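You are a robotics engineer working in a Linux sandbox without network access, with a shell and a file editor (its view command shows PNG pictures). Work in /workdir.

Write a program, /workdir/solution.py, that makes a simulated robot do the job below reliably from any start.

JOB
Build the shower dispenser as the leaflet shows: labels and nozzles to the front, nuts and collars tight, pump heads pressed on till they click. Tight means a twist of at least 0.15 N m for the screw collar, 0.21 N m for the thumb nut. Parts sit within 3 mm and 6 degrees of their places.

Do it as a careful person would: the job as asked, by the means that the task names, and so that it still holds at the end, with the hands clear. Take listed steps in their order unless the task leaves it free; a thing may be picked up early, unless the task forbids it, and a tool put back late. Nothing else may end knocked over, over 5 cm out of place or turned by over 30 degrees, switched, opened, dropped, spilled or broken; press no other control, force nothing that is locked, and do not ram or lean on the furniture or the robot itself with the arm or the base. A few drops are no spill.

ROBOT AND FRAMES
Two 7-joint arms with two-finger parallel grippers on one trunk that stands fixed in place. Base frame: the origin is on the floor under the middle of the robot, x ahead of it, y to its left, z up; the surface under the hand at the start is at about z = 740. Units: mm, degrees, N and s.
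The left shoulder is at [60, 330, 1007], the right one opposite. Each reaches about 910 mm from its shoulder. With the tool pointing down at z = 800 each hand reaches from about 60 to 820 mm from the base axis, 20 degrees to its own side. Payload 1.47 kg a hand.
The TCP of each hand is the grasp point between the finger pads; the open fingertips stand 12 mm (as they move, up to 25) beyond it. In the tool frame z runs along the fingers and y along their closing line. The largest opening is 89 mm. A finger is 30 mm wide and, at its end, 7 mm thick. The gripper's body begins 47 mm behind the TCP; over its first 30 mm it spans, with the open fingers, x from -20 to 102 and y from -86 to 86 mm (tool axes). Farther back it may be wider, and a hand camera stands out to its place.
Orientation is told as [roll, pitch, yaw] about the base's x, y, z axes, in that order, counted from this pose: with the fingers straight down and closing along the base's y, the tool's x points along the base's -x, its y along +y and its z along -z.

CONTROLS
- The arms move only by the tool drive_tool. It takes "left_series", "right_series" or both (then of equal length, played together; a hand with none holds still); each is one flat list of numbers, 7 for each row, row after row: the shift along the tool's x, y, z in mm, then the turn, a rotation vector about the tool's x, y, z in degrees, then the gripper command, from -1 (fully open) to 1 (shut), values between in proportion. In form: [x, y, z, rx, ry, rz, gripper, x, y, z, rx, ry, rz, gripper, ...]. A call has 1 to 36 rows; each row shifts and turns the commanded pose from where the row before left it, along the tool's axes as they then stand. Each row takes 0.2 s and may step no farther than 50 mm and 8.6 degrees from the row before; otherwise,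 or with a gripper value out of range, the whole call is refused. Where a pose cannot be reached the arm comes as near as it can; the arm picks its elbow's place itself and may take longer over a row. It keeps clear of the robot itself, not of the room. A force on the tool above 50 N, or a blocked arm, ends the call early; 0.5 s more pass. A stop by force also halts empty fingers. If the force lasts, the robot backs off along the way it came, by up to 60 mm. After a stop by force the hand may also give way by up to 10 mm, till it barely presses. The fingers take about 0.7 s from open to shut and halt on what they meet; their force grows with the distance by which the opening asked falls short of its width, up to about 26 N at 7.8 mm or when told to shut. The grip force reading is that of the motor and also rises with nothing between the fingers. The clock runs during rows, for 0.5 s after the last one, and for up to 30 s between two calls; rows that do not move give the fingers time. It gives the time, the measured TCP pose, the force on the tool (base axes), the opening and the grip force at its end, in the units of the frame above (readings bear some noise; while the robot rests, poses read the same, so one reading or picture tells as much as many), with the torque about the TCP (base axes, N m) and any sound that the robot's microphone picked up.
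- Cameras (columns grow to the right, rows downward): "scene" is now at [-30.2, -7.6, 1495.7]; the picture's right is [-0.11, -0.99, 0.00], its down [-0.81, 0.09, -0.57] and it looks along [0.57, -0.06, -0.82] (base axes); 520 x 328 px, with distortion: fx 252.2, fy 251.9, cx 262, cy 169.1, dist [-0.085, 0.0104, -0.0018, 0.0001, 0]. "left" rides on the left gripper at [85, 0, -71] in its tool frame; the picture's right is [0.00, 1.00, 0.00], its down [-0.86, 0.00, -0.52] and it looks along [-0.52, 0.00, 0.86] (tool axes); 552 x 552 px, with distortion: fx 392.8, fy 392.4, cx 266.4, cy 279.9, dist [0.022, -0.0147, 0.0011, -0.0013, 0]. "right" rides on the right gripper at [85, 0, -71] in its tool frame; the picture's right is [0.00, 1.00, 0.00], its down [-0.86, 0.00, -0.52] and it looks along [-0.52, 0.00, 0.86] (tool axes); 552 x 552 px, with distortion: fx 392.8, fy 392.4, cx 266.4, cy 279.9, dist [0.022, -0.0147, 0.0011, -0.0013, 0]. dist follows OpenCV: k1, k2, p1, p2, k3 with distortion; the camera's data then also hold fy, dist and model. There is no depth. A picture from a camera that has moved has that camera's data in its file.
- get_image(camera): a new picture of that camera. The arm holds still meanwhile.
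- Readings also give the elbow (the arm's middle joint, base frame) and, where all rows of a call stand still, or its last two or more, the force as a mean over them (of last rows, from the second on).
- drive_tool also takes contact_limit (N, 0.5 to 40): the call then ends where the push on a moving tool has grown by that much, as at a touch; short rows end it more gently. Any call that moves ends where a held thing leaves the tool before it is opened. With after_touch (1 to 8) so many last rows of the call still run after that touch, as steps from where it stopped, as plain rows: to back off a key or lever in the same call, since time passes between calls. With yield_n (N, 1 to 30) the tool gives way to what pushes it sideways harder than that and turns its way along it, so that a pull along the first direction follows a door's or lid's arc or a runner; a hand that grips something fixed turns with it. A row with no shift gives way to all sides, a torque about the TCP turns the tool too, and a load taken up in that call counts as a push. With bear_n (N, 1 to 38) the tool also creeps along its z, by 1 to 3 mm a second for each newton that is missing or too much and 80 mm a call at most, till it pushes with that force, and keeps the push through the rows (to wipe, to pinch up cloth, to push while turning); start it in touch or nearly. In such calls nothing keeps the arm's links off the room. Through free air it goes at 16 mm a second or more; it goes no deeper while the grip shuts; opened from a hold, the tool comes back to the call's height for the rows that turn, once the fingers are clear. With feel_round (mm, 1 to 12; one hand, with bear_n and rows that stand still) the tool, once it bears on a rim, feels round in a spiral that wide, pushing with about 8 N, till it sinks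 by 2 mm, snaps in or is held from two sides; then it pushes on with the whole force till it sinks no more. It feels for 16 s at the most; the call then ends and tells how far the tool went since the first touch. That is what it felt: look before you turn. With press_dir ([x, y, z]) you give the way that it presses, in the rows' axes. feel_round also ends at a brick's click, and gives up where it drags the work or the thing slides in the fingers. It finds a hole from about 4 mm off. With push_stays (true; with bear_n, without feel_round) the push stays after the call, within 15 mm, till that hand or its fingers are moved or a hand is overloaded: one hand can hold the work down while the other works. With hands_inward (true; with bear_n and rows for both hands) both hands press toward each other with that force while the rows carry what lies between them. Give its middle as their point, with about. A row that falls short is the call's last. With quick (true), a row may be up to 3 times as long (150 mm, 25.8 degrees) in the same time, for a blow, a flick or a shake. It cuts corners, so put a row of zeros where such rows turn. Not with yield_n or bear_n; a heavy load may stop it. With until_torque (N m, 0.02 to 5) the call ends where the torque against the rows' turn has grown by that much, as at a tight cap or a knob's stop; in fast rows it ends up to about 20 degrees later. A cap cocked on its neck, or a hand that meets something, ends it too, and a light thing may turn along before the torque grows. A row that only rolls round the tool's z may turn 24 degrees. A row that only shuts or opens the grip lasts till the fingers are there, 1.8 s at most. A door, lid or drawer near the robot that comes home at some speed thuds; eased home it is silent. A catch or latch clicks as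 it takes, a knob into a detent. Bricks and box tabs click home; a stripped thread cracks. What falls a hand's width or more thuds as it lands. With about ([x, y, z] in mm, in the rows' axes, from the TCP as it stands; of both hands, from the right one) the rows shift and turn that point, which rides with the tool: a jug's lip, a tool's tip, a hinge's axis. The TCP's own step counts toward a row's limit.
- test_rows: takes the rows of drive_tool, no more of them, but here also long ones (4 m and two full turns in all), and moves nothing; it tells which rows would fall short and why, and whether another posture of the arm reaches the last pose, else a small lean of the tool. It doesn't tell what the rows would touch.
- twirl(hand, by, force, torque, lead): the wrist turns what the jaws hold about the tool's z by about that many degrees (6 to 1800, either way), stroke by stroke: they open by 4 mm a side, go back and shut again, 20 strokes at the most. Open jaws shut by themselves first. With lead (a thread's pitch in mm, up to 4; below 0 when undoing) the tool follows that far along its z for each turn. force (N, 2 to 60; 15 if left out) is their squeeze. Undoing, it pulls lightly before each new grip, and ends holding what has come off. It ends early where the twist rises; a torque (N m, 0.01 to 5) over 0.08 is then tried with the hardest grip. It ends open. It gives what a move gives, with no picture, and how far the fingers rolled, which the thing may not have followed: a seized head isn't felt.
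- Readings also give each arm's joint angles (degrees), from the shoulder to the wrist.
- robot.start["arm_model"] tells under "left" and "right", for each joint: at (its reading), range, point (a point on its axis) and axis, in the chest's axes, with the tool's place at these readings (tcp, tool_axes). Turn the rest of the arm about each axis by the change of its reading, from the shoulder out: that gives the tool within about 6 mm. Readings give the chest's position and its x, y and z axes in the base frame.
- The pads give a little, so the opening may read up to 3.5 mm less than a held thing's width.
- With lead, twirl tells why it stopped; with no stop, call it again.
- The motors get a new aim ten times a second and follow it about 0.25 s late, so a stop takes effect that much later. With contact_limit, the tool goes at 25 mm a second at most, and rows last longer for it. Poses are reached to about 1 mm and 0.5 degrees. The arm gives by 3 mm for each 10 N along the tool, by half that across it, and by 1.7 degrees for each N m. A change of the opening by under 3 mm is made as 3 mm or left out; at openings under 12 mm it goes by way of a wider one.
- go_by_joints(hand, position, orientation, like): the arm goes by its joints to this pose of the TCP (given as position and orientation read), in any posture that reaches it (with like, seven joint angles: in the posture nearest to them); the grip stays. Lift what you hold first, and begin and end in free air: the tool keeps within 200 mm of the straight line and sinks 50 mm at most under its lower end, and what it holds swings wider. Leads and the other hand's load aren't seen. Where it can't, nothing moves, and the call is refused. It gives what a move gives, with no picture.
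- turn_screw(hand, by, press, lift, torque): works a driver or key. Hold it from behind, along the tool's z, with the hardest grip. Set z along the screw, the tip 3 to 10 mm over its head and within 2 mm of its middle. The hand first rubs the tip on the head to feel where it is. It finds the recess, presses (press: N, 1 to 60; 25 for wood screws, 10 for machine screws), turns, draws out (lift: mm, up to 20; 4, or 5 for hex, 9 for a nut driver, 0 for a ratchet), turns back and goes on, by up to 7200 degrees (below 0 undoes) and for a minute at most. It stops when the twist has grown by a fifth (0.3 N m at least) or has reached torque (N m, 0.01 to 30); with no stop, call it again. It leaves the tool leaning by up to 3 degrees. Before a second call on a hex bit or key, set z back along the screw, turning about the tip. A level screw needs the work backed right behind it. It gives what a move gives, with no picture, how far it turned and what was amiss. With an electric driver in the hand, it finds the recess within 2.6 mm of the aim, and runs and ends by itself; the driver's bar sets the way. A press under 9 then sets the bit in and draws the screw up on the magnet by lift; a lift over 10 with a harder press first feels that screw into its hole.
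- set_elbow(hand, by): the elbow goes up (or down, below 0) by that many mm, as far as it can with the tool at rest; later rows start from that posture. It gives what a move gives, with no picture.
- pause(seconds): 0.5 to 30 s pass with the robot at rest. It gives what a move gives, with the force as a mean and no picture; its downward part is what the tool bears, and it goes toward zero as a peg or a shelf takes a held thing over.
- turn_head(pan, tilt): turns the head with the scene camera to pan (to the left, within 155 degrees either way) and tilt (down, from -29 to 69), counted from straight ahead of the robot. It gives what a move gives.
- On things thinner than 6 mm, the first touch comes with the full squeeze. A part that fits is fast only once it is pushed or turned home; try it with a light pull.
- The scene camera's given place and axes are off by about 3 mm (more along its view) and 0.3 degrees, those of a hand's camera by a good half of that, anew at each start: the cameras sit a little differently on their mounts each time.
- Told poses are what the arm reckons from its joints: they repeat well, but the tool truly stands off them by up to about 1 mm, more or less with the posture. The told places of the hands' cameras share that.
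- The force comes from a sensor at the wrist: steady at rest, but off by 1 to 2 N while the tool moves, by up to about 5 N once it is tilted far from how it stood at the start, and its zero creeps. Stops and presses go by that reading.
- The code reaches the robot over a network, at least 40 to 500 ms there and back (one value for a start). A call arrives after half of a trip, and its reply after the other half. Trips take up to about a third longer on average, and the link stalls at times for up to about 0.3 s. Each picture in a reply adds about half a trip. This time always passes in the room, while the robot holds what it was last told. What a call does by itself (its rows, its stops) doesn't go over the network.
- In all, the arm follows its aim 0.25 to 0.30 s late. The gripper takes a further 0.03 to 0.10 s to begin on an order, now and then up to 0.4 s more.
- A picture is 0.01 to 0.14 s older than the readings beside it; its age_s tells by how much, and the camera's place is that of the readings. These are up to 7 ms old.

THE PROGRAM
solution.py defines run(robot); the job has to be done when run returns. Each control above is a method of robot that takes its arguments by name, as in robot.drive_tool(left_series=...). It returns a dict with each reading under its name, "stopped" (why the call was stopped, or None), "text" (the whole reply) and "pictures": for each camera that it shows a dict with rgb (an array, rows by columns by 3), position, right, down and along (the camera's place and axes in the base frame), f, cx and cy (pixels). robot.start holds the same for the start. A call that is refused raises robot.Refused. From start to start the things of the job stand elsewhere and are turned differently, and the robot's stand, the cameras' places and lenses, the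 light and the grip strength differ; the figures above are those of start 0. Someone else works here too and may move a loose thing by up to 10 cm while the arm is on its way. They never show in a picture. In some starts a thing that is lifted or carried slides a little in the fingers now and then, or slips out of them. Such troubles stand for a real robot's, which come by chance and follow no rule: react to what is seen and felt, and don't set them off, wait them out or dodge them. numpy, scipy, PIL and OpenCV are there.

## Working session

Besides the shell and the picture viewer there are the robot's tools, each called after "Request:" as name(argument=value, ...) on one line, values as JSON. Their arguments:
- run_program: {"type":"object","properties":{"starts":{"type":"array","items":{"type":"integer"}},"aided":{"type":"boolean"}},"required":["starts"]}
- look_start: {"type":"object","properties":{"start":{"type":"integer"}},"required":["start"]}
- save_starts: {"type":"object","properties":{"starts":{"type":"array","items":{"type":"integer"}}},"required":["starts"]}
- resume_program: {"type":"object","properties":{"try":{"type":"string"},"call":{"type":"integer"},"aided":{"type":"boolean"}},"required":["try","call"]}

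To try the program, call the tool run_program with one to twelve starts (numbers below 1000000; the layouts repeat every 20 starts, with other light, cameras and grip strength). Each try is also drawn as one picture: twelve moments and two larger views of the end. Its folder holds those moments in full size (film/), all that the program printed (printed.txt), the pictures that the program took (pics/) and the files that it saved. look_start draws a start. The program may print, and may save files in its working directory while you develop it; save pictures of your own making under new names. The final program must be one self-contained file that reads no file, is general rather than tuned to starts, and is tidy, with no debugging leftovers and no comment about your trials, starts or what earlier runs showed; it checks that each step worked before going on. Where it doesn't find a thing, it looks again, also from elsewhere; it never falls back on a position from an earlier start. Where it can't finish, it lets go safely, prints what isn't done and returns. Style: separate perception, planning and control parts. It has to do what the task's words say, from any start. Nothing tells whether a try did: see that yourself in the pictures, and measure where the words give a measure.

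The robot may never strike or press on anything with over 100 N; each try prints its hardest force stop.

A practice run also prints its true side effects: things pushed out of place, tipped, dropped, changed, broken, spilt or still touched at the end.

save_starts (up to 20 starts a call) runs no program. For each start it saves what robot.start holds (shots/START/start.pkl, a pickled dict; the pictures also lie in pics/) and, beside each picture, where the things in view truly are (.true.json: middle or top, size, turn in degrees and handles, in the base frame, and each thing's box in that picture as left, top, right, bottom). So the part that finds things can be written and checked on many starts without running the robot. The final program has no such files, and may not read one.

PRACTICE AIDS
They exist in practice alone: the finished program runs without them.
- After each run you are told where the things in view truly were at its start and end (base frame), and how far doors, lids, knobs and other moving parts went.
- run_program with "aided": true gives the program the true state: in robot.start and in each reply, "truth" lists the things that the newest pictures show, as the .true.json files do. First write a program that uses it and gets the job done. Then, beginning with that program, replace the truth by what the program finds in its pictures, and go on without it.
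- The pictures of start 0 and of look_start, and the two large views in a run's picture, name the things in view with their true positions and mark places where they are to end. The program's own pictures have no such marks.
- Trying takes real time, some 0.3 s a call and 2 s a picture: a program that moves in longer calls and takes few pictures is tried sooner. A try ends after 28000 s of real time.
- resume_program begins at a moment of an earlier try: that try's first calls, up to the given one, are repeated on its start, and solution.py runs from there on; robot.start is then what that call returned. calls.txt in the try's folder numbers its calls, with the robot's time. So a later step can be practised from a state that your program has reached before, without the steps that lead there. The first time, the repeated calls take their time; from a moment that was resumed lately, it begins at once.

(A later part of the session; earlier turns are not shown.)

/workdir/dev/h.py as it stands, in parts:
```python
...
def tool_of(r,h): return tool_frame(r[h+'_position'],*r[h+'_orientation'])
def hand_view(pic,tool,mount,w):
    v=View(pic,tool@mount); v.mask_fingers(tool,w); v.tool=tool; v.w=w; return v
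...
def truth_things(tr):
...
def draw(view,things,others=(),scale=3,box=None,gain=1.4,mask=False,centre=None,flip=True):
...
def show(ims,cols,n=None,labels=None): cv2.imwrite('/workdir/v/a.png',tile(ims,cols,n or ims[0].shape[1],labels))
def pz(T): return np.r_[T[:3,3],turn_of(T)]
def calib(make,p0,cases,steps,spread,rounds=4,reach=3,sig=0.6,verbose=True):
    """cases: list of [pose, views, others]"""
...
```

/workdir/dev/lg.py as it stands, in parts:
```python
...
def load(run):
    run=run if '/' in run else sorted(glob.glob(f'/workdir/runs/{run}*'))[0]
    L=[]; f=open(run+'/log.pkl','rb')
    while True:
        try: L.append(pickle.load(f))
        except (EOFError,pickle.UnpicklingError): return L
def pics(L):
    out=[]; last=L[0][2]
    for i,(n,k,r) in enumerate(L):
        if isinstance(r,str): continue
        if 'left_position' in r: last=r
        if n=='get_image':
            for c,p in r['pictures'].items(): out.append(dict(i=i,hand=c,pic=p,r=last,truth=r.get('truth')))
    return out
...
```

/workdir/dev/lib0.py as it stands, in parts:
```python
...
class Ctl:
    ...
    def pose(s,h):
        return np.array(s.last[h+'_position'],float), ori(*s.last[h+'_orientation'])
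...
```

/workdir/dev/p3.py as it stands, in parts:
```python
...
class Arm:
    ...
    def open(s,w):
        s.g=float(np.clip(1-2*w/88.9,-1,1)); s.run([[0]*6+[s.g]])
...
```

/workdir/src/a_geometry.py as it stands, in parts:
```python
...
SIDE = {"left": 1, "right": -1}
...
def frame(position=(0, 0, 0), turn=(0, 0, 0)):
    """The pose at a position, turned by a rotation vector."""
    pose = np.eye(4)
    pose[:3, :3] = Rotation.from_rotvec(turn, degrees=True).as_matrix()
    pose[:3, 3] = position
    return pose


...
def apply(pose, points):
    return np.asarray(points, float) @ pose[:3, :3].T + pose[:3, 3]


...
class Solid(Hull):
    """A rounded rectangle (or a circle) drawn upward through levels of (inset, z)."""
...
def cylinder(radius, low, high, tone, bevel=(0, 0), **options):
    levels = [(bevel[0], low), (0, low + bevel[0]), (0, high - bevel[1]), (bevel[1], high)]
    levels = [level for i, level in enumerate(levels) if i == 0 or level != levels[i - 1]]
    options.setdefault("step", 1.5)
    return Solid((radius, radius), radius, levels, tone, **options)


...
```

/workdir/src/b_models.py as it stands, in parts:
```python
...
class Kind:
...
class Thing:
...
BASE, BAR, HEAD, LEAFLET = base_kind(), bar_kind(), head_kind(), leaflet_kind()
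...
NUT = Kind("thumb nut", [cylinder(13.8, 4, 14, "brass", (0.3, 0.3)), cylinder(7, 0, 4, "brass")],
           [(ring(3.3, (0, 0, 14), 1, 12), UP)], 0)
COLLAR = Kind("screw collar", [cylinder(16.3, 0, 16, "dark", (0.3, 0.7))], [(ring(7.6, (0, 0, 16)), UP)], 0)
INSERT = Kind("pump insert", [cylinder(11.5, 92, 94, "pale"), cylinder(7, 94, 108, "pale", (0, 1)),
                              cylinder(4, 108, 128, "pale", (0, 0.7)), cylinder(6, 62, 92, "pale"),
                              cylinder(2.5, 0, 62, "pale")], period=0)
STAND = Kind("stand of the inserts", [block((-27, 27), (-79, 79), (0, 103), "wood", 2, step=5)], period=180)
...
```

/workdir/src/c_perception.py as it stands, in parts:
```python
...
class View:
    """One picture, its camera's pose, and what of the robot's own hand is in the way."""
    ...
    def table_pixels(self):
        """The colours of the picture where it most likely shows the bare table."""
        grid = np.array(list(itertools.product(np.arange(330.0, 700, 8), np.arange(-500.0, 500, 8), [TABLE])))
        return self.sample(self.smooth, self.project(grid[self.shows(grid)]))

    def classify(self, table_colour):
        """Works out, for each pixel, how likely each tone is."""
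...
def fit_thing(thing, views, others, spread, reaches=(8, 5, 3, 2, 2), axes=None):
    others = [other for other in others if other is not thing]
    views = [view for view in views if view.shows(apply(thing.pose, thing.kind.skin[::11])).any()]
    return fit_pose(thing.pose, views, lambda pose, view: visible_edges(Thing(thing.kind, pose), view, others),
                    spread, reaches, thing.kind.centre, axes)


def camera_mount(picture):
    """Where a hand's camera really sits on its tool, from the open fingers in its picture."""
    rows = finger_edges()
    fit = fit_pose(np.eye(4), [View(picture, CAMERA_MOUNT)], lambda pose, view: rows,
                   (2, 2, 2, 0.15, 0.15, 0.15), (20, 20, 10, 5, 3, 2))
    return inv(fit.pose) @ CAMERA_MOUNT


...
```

Request:
run_program(starts=[0])

```text
start 0: the program ran to its end; ended at 374 s after 259 calls; force stops 0; side effects: none; picture: runs/016_start0/film.png
truly, at the start (base frame, mm): shampoo refill bottle middle [564.0, 248.0, 801.0], turned 118.0 degrees; pump insert middle [480.0, -484.0, 815.0], turned -68.0 degrees; shampoo tag middle [385.0, 242.0, 765.0], turned -70.0 degrees; conditioner refill bottle middle [544.0, 386.0, 801.0], turned -34.0 degrees; pump insert middle [531.0, -463.0, 815.0], turned -68.0 degrees; conditioner tag middle [348.0, 345.0, 765.0], turned -70.0 degrees; body wash refill bottle middle [616.0, 148.0, 801.0], turned -172.0 degrees; pump insert middle [582.0, -443.0, 815.0], turned -68.0 degrees; body wash tag middle [367.0, 293.0, 765.0], turned -70.0 degrees; locking bar middle [369.0, -5.0, 754.0], turned -102.0 degrees; screw collar middle [456.0, -172.0, 748.0], turned -98.0 degrees; pump head middle [541.0, -263.0, 749.0], turned -34.0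 degrees; screw collar middle [346.0, -274.0, 748.0], turned -59.0 degrees; pump head middle [496.0, -355.0, 749.0], turned 66.0 degrees; screw collar middle [420.0, -341.0, 748.0], turned 122.0 degrees; pump head middle [349.0, -195.0, 749.0], turned -23.0 degrees
truly, at the end (base frame, mm): shampoo refill bottle middle [564.0, 248.0, 801.0], turned 118.0 degrees; pump insert middle [480.0, -484.0, 815.0], turned -68.0 degrees; shampoo tag middle [385.0, 242.0, 765.0], turned -70.0 degrees; conditioner refill bottle middle [544.0, 386.0, 801.0], turned -34.0 degrees; pump insert middle [531.0, -463.0, 815.0], turned -68.0 degrees; conditioner tag middle [348.0, 345.0, 765.0], turned -70.0 degrees; body wash refill bottle middle [616.0, 148.0, 801.0], turned -172.0 degrees; pump insert middle [582.0, -443.0, 815.0], turned -68.0 degrees; body wash tag middle [367.0, 293.0, 765.0], turned -70.0 degrees; locking bar middle [369.0, -5.0, 754.0], turned -102.0 degrees; screw collar middle [456.0, -172.0, 748.0], turned -98.0 degrees; pump head middle [541.0, -263.0, 749.0], turned -34.0 degrees; screw collar middle [346.0, -274.0, 748.0], turned -59.0 degrees; pump head middle [496.0, -355.0, 749.0], turned 66.0 degrees; screw collar middle [420.0, -341.0, 748.0], turned 122.0 degrees; pump head middle [349.0, -195.0, 749.0], turned -23.0 degrees
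plain [-0.58  0.4   0.76  0.2   0.2  -0.18] [0.22 0.19 0.22 0.   0.   0.04]
step3 [-0.58  0.8   0.62  0.2   0.2  -0.18] [0.04 0.06 0.19 0.   0.   0.04]
limit [-0.56  0.76  0.52  0.2   0.2  -0.18] [0.08 0.1  0.21 0.   0.   0.04]
direct [[0.31, 0.21, 0.21, 0.21], [0.86, 0.73, 0.62, 0.73], [0.89, 0.48, 0.26, 0.64], [0.81, 0.3, 0.16, 0.1]]
lift5 [[1.08, 0.46, 0.34, 0.89], [0.53, 0.53, 0.48, 0.04], [0.4, 0.66, 0.4, 0.71], [1.04, 0.98, 0.7, 0.38]]
wiggle [[0.45, 0.74, 0.33, 0.33], [0.53, 0.23, 0.43, 0.75], [0.12, 1.01, 0.31, 0.14], [0.47, 0.51, 0.52, 0.84]]
plain [-0.48 -0.08 -0.04 -0.13  0.06 -0.1 ] [0.33 0.21 0.22 0.   0.   0.  ]
step3 [-0.5  -0.62 -0.06 -0.12  0.04 -0.1 ] [0.26 0.21 0.29 0.01 0.04 0.  ]
limit [-0.26 -0.64 -0.02 -0.13  0.06 -0.1 ] [0.15 0.21 0.25 0.   0.   0.  ]
direct [[1.27, 1.27, 0.67, 0.61], [0.39, 0.77, 0.61, 0.74], [1.16, 0.44, 0.66, 0.49], [0.64, 0.25, 0.3, 0.81]]
lift5 [[0.12, 0.12, 0.25, 0.17], [0.79, 0.91, 0.48, 0.34], [1.01, 0.76, 0.54, 0.69], [0.12, 0.3, 0.3, 0.71]]
wiggle [[0.39, 0.21, 0.26, 0.28], [0.9, 0.79, 0.25, 0.07], [0.34, 0.97, 0.75, 0.4], [0.48, 0.61, 0.48, 0.24]]
```

```bash
cd /workdir; cat >> dev/h.py <<'EOF'

def runviews(run,classify=True):
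    L=load(run); M={h:camera_mount(L[0][2]['pictures'][h]) for h in SIDE}; V=[]
    for p in pics(L):
        v=View(p['pic']) if p['hand']=='scene' else hand_view(p['pic'],tool_of(p['r'],p['hand']),M[p['hand']],p['r'][p['hand']+'_gripper_width'])
        v.camera=p['hand']; v.call=p['i']; v.truth=p['truth']; V.append(v)
    if classify:
        for c in {v.camera for v in V}:
            W=[v for v in V if v.camera==c]; tab=np.median(np.vstack([v.table_pixels() for v in W[:6] if len(v.table_pixels())]),0)
            for v in W: v.classify(tab)
    return V
EOF
cat > dev/t2.py <<'EOF'
exec(open('/workdir/dev/h.py').read())
V=runviews('016',False); print(len(V))
T=truth_things(pickle.load(open('dev/set.pkl','rb'))[0]['truth'])
def near(k,p): return min([t for t in T if t.kind is k],key=lambda t:norm(t.pose[:2,3]-p))
ims=[]
for th,vs in ((near(HEAD,(349,-195)),V[0:6]),(near(COLLAR,(420,-341)),V[6:9]),(Thing(NUT,frame((454,-117,740))),V[9:12]),(near(INSERT,(480,-484)),V[12:15])):
    if th.kind is INSERT: th.pose[2,3]=751
    f=fit_thing(th,vs,[STAND and Thing(STAND,frame((531,-463,740),(0,0,112)))] if th.kind is INSERT else [],(3,3,1,0,0,8)); print(th.kind.name,pz(f.pose),f.support); th.pose=f.pose
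    ims+=[draw(v,[th],scale=3.5,box=400,centre=apply(th.pose,(0,0,110)) if th.kind is INSERT else None) for v in vs]
show(ims,5,380)
EOF
OMP_NUM_THREADS=1 python3 dev/t2.py
```

```text
20
pump head [ 352.79 -184.72  738.71    0.      0.     67.41] 0.6210653753026635
screw collar [ 420.09 -341.21  739.28   -0.     -0.   -147.99] 0.6958333333333333
thumb nut [ 454.71 -116.76  739.19    0.      0.      0.02] 0.765625
pump insert [ 479.24 -484.21  751.92    0.      0.     22.01] 0.5090252707581228
```

View /workdir/v/a.png

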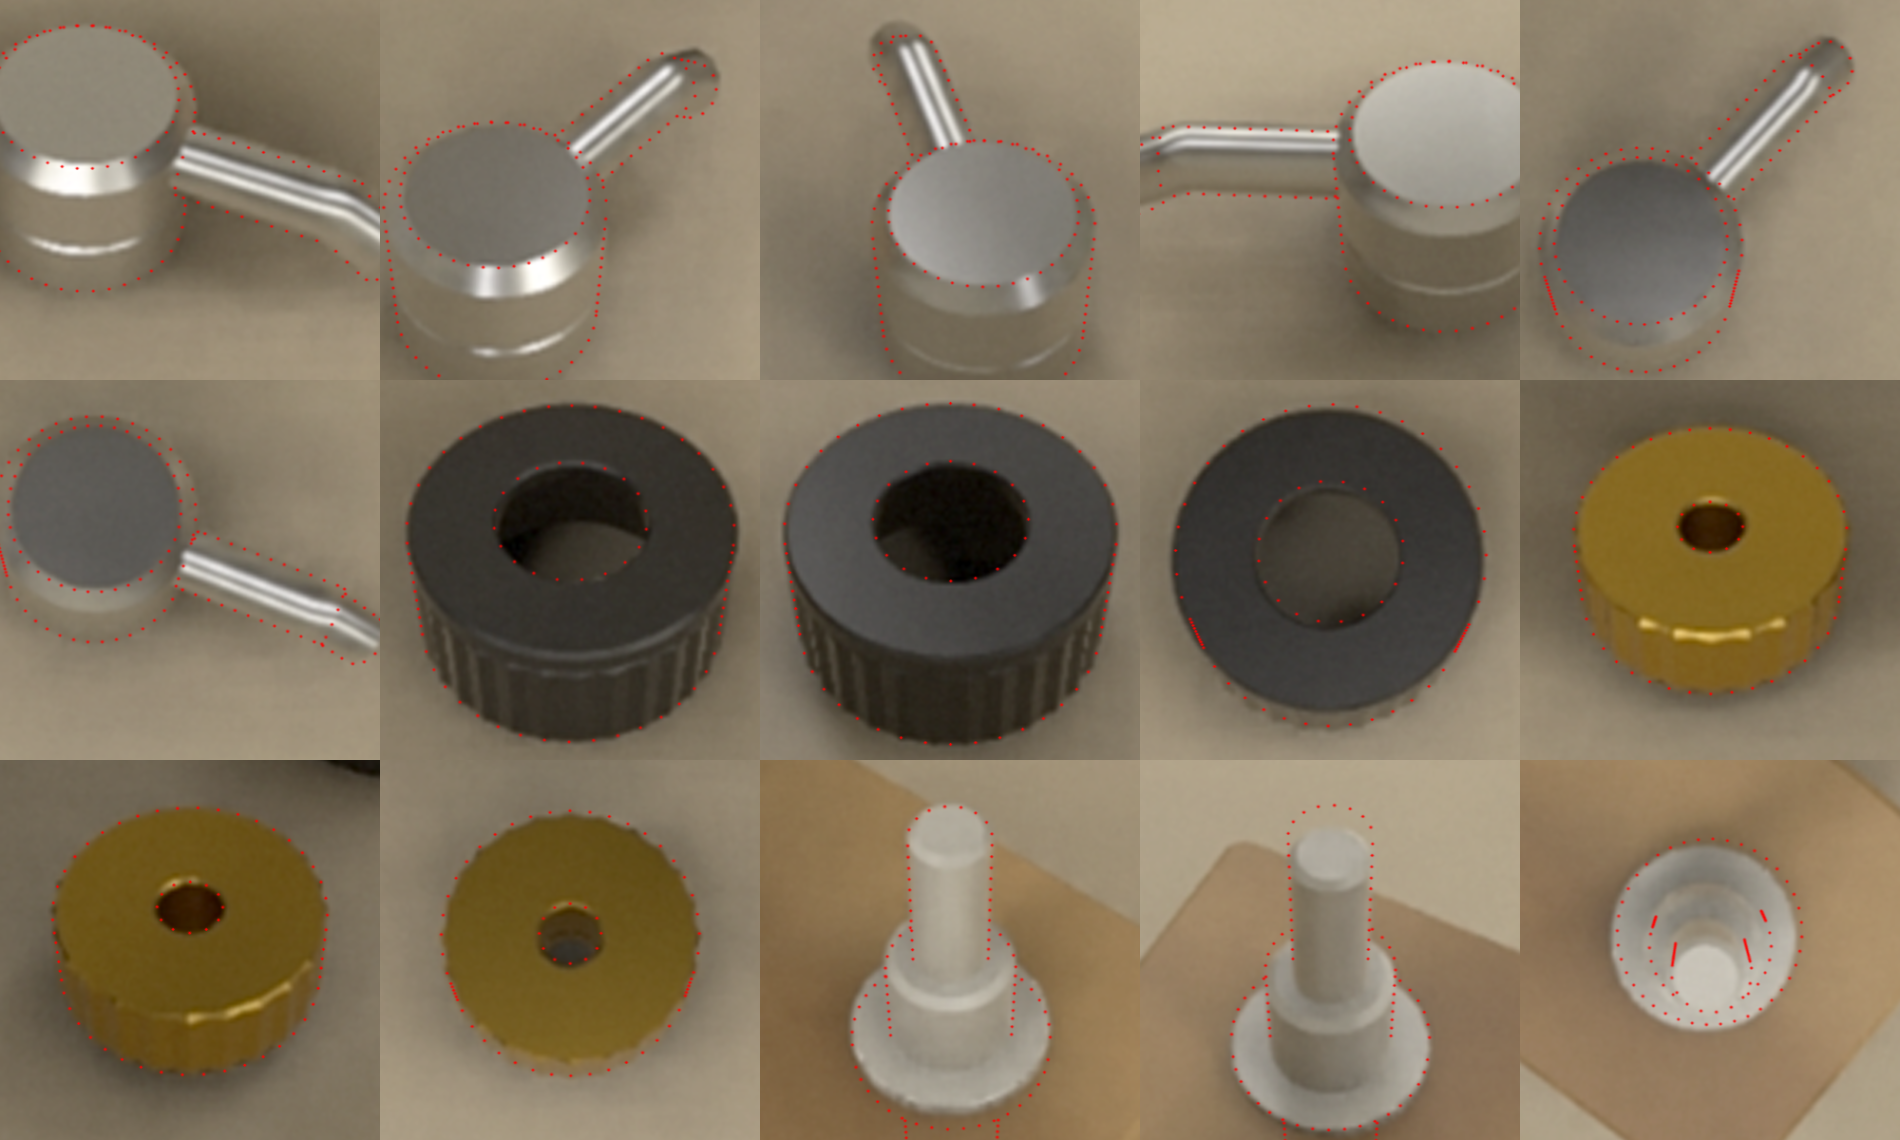

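```bash
cd /workdir; cat > dev/t2.py <<'EOF'
exec(open('/workdir/dev/h.py').read())
V=runviews('016',False)
def head(rt,H,R,ch,nz,nr,nl,ang,sl):
    nozzle = frame((0, 0, nz), (0, -90, 0)); spout = nozzle @ frame((0, 0, nl), (0, -ang, 0))
    return Kind('h',[Solid((R,R),R,[(0,0),(0,H-ch),(R-rt,H)],'pale',creases=(1,2),step=1.5),cylinder(nr,11,nl+1,'pale',at=nozzle),cylinder(nr-.2,0,sl,'pale',at=spout)])
c=[[frame((352.79,-184.72,739.25),(0,0,67)),V[0:6],[]]]
p=calib(head,(9.1,18.3,10.9,2,13,3.3,27,40,7),c,(.2,.2,.2,.3,.4,.2,1,6,1),(2,2,0,0,0,.5),rounds=4); print(pz(c[0][0]))
ims=[draw(v,[Thing(head(*p),c[0][0])],scale=3,box=440) for v in V[:6]]
def ins(f0,f1,fr,b1,br,bb,sr,s1,sb):
    return Kind('i',[cylinder(fr,f0,f1,'pale'),cylinder(br,f1,b1,'pale',(0,bb)),cylinder(sr,b1,s1,'pale',(0,sb),creases=(2,))],period=0)
c=[[frame((479.5,-484.2,750.3)),V[12:15],[]]]
p=calib(ins,(92,94,11.5,108,7,1,4,128,.8),c,(.3,.3,.2,.5,.2,.2,.1,.5,.2),(3,3,0,2,2,0),rounds=4,reach=5); print(pz(c[0][0]))
ims+=[draw(v,[Thing(ins(*p),c[0][0])],scale=3,box=440) for v in V[12:15]]
ims+=[cv2.resize(v.rgb[::-1,::-1,::-1],(440,440)) for v in V[15:20]]
show(ims,5,380)
EOF
OMP_NUM_THREADS=1 python3 dev/t2.py
```

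```text
0 0.745 [ 8.9 18.5 10.9  2.  13.4  3.3 26.  28.   7. ]
1 0.751 [ 8.9 18.5 10.9  2.  13.4  3.3 26.  28.   7. ]
2 0.76 [ 9.  18.5 11.   2.  13.4  3.3 26.  28.   7. ]
3 0.76 [ 9.  18.5 11.   2.  13.4  3.3 26.  28.   7. ]
[ 352.85 -184.71  739.25    0.      0.     67.76]
0 0.573 [ 94.4  94.   11.5 108.    7.    1.    3.9 127.    0.8]
1 0.58 [ 94.7  94.   11.5 108.    7.    1.    4.  126.5   0.6]
2 0.594 [ 94.7  94.3  11.5 108.    7.    1.1   4.  126.5   0.7]
3 0.606 [ 94.85  94.3   11.5  108.25   7.1    1.4    4.   126.5    0.7 ]
[ 480.8  -482.93  750.32    0.58   -0.78   -0.  ]
```

View /workdir/v/a.png

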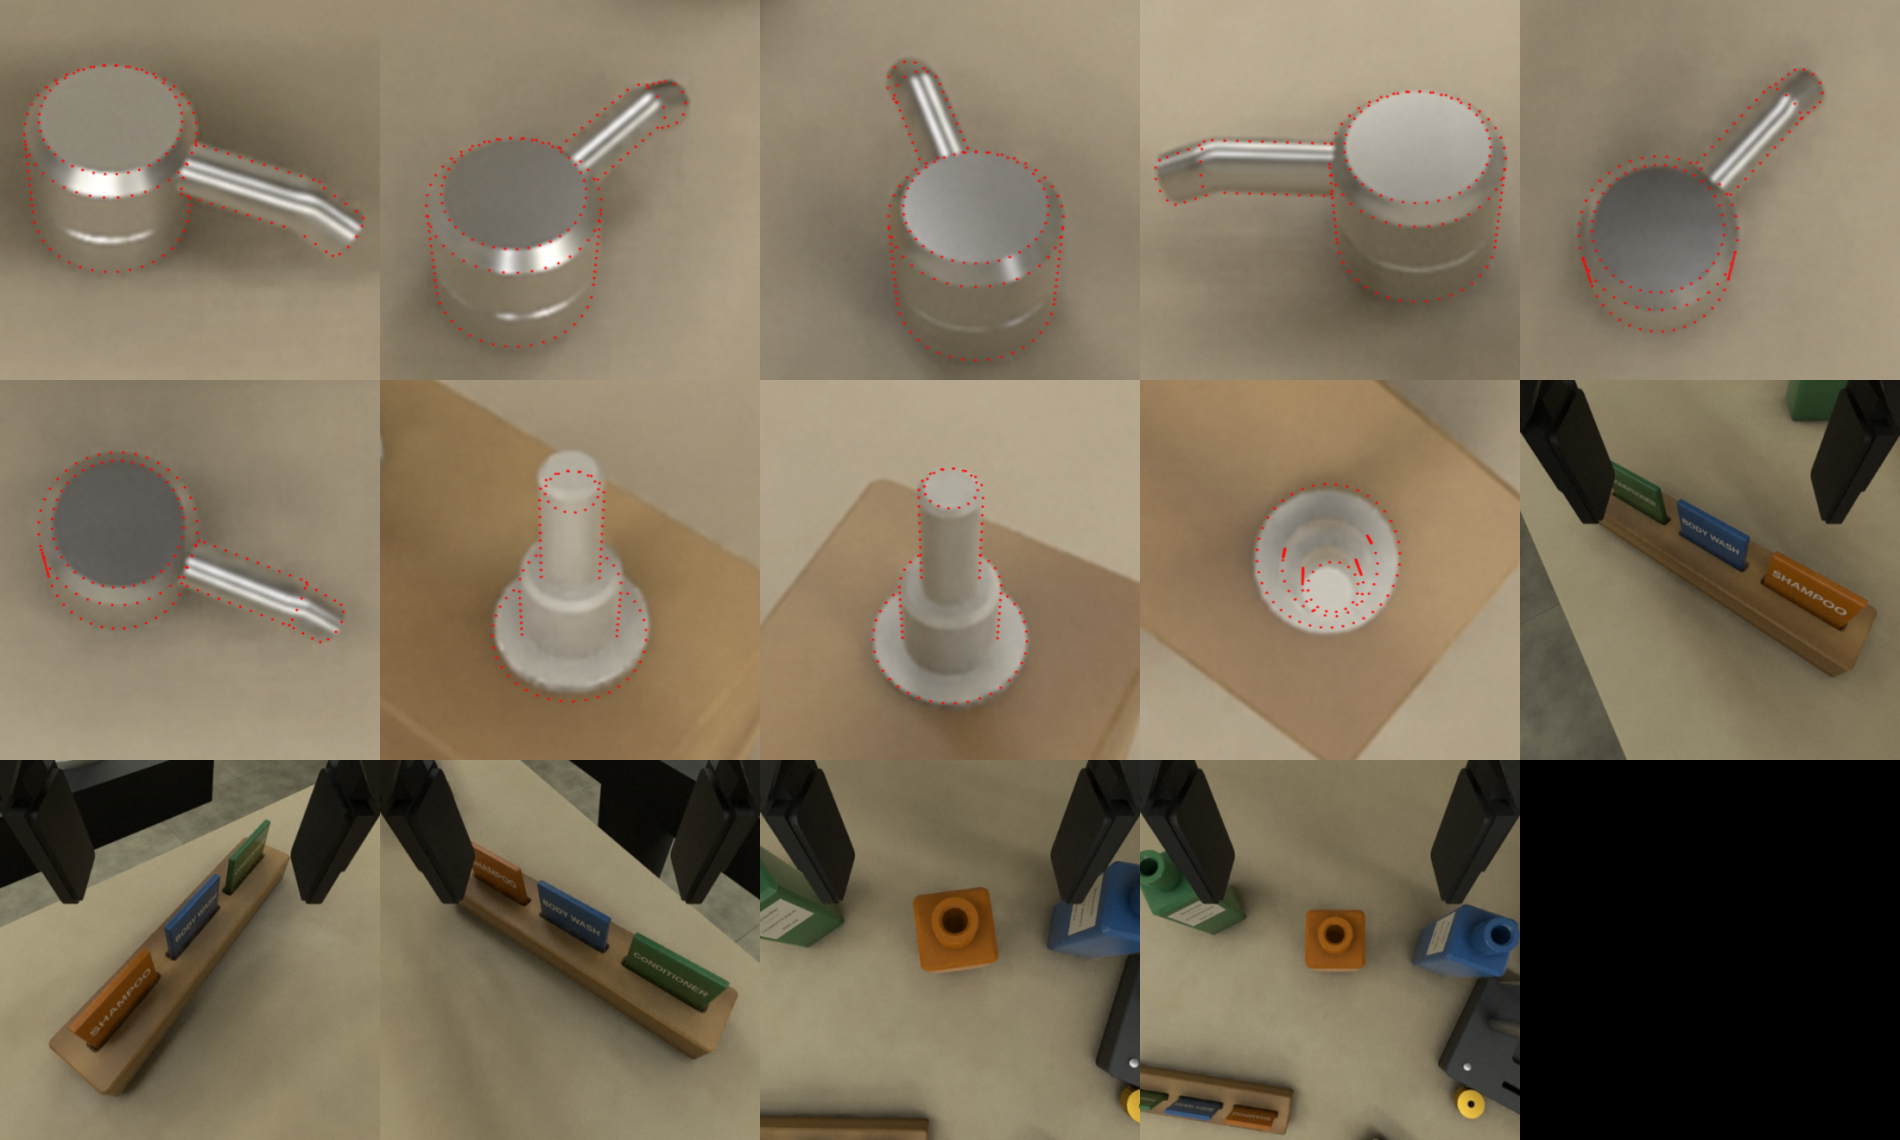

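```bash
cd /workdir; cat > dev/t2.py <<'EOF'
exec(open('/workdir/dev/h.py').read())
L=load('016'); st=L[0][2]
M={h:inv(tool_of(st,h))@View(st['pictures'][h]).pose for h in SIDE}
for j,p in enumerate(pics(L)):
    T=View(p['pic']).pose@inv(M[p['hand']]); print(j,pz(inv(tool_of(p['r'],p['hand']))@T),p['pic'].get('age_s'), p['r'][p['hand']+'_position'])
print({k:v for k,v in p['pic'].items() if k!='rgb'})
EOF
OMP_NUM_THREADS=1 python3 dev/t2.py
```

```text
0 [ 0.05 -0.29 -0.29 -0.05 -0.09  0.04] 0.028 [350.7, -185.2, 786.2]
1 [-1.19 -0.26 -0.76 -0.14 -0.04 -0.12] 0.04 [350.7, -185.6, 785.9]
2 [-2.27  0.4  -0.1  -0.05 -0.   -0.09] 0.038 [351.5, -185.1, 786.3]
3 [-1.33  1.64 -0.62  0.12  0.08 -0.12] 0.046 [350.9, -185.5, 785.6]
4 [-1.56 -0.62  0.08 -0.14 -0.12  0.04] 0.035 [356.8, -202.2, 798.1]
5 [-0.44  0.01  0.34 -0.01 -0.05 -0.06] 0.034 [368.0, -185.4, 797.8]
6 [-0.62  0.07  0.47 -0.03 -0.02 -0.15] 0.042 [418.8, -341.3, 786.3]
7 [-1.84 -0.1  -0.44 -0.13  0.04 -0.07] 0.021 [418.6, -341.4, 785.5]
8 [-0.73 -0.77  0.   -0.06 -0.16  0.05] 0.029 [434.1, -349.2, 792.1]
9 [-0.19 -0.06  0.38  0.03  0.05 -0.01] 0.025 [452.8, -117.8, 786.3]
10 [-0.95 -0.7   0.18 -0.08 -0.05 -0.03] 0.047 [452.8, -117.5, 786.5]
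11 [-0.23 -0.42  0.03 -0.06 -0.12  0.03] 0.025 [469.4, -117.4, 792.9]
12 [ 0.98  0.45  0.71  0.05 -0.06 -0.08] 0.028 [479.5, -485.3, 903.6]
13 [-2.1  -0.03 -0.26 -0.01 -0.1  -0.07] 0.017 [479.0, -483.5, 903.2]
14 [-1.39 -0.63  0.25 -0.04 -0.01  0.06] 0.035 [506.4, -499.4, 900.3]
15 [-0.86  1.31  0.11  0.08 -0.09  0.01] 0.031 [367.2, 292.2, 810.6]
16 [-2.08  0.44 -0.2   0.08  0.06  0.1 ] 0.027 [366.7, 292.8, 810.2]
17 [-1.56 -1.44 -0.28 -0.15  0.11  0.1 ] 0.018 [367.1, 292.9, 810.3]
18 [-0.39  0.55  0.33  0.   -0.08  0.04] 0.025 [582.0, 254.7, 891.2]
19 [-0.45  0.74  0.12  0.08  0.    0.02] 0.022 [579.2, 256.3, 940.1]
{'position': array([ 535.8,  234.4, 1039.1]), 'right': array([-0.47,  0.88, -0.  ]), 'down': array([0.88, 0.47, 0.11]), 'along': array([ 0.1 ,  0.05, -0.99]), 'f': 392.8, 'cx': 266.4, 'cy': 279.9, 'fy': 392.4, 'dist': array([ 0.02, -0.01,  0.  , -0.  ,  0.  ]), 'model': 'radial', 'age_s': 0.022}
```

```bash
cd /workdir; for d in runs/00[3-9]* runs/01[0-2]*; do if grep -q "up10" $d/printed.txt 2>/dev/null; then echo $d; grep -v "^[-0-9]" $d/printed.txt | cut -c1-330 | grep -v "^left\|^right\|^chest\|^head" | tail -22; fi; done; grep -h "stop\|touch" runs/011*/printed.txt | cut -c1-260 | head -12
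```

```text
runs/009_start0
STOP stopped in row 28 (right hand): the force on the tool changed by as much as was asked; the commanded pose now lies on the row's line, as far along as the tool got
t: 140.1
 [419.4, -260.1, 764.5] [0.3, 0.0, 0.3]
still [419.4, -260.1, 764.5] [0.4, 0.0, 0.3]
+1 [419.5, -260.0, 764.4] [-0.5, -0.3, 3.0]
up10 [419.2, -260.1, 773.4] [0.3, -0.2, -0.3]
STOP stopped in row 4 (right hand): the force on the tool changed by as much as was asked; the commanded pose now lies on the row's line, as far along as the tool got
t: 145.7
 [419.4, -260.1, 764.7] [0.2, -0.2, 0.2]
still [419.2, -260.1, 764.7] [0.4, 0.0, 0.2]
+1 [419.2, -260.1, 764.6] [-0.5, -0.5, 2.8]
up10 [418.8, -259.9, 773.5] [0.1, 0.0, -0.2]
STOP stopped in row 4 (right hand): the force on the tool changed by as much as was asked; the commanded pose now lies on the row's line, as far along as the tool got
t: 151.6
 [419.0, -260.3, 764.5] [0.0, -0.4, 0.6]
still [418.8, -260.3, 764.5] [-0.1, -0.1, 0.3]
+1 [418.9, -260.3, 764.4] [-0.8, -0.6, 2.9]
up10 [418.6, -260.3, 772.9] [0.1, -0.1, -0.2]
t: 158.5
still [418.8, -260.4, 764.3] [-3.2, -2.1, 9.4]
up10 [418.7, -260.4, 770.5] [0.3, -0.3, -0.2]
{'stopped': 'the twist at the wrist rose to the torque asked for', 't': 505.4, 'fingers rolled': 733.0, 'strokes': 6} [-0.7, -0.2, -137.5]
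{'stopped': 'the twist at the wrist rose to the torque asked for', 't': 607.3, 'fingers rolled': 1019.0, 'strokes': 8} [-0.2, 0.1, -135.5]
   STOP stopped in row 6 (right hand): the held thing left the tool; the commanded pose is now the measured one
   EXTRA {'stops so far': '1, the hardest at 50 N'}
   STOP stopped in row 4 (right hand): the force on the tool passed its limit at 50 N (the readings are from after the stop); the commanded pose is now the measured one
   EXTRA {'stops so far': '1, the hardest at 50 N'}
   EXTRA {'stops so far': '1, the hardest at 50 N'}
   EXTRA {'stops so far': '1, the hardest at 50 N'}
   EXTRA {'stops so far': '1, the hardest at 50 N'}
   EXTRA {'stops so far': '1, the hardest at 50 N'}
   EXTRA {'stops so far': '1, the hardest at 50 N'}
   EXTRA {'stops so far': '1, the hardest at 50 N'}
```

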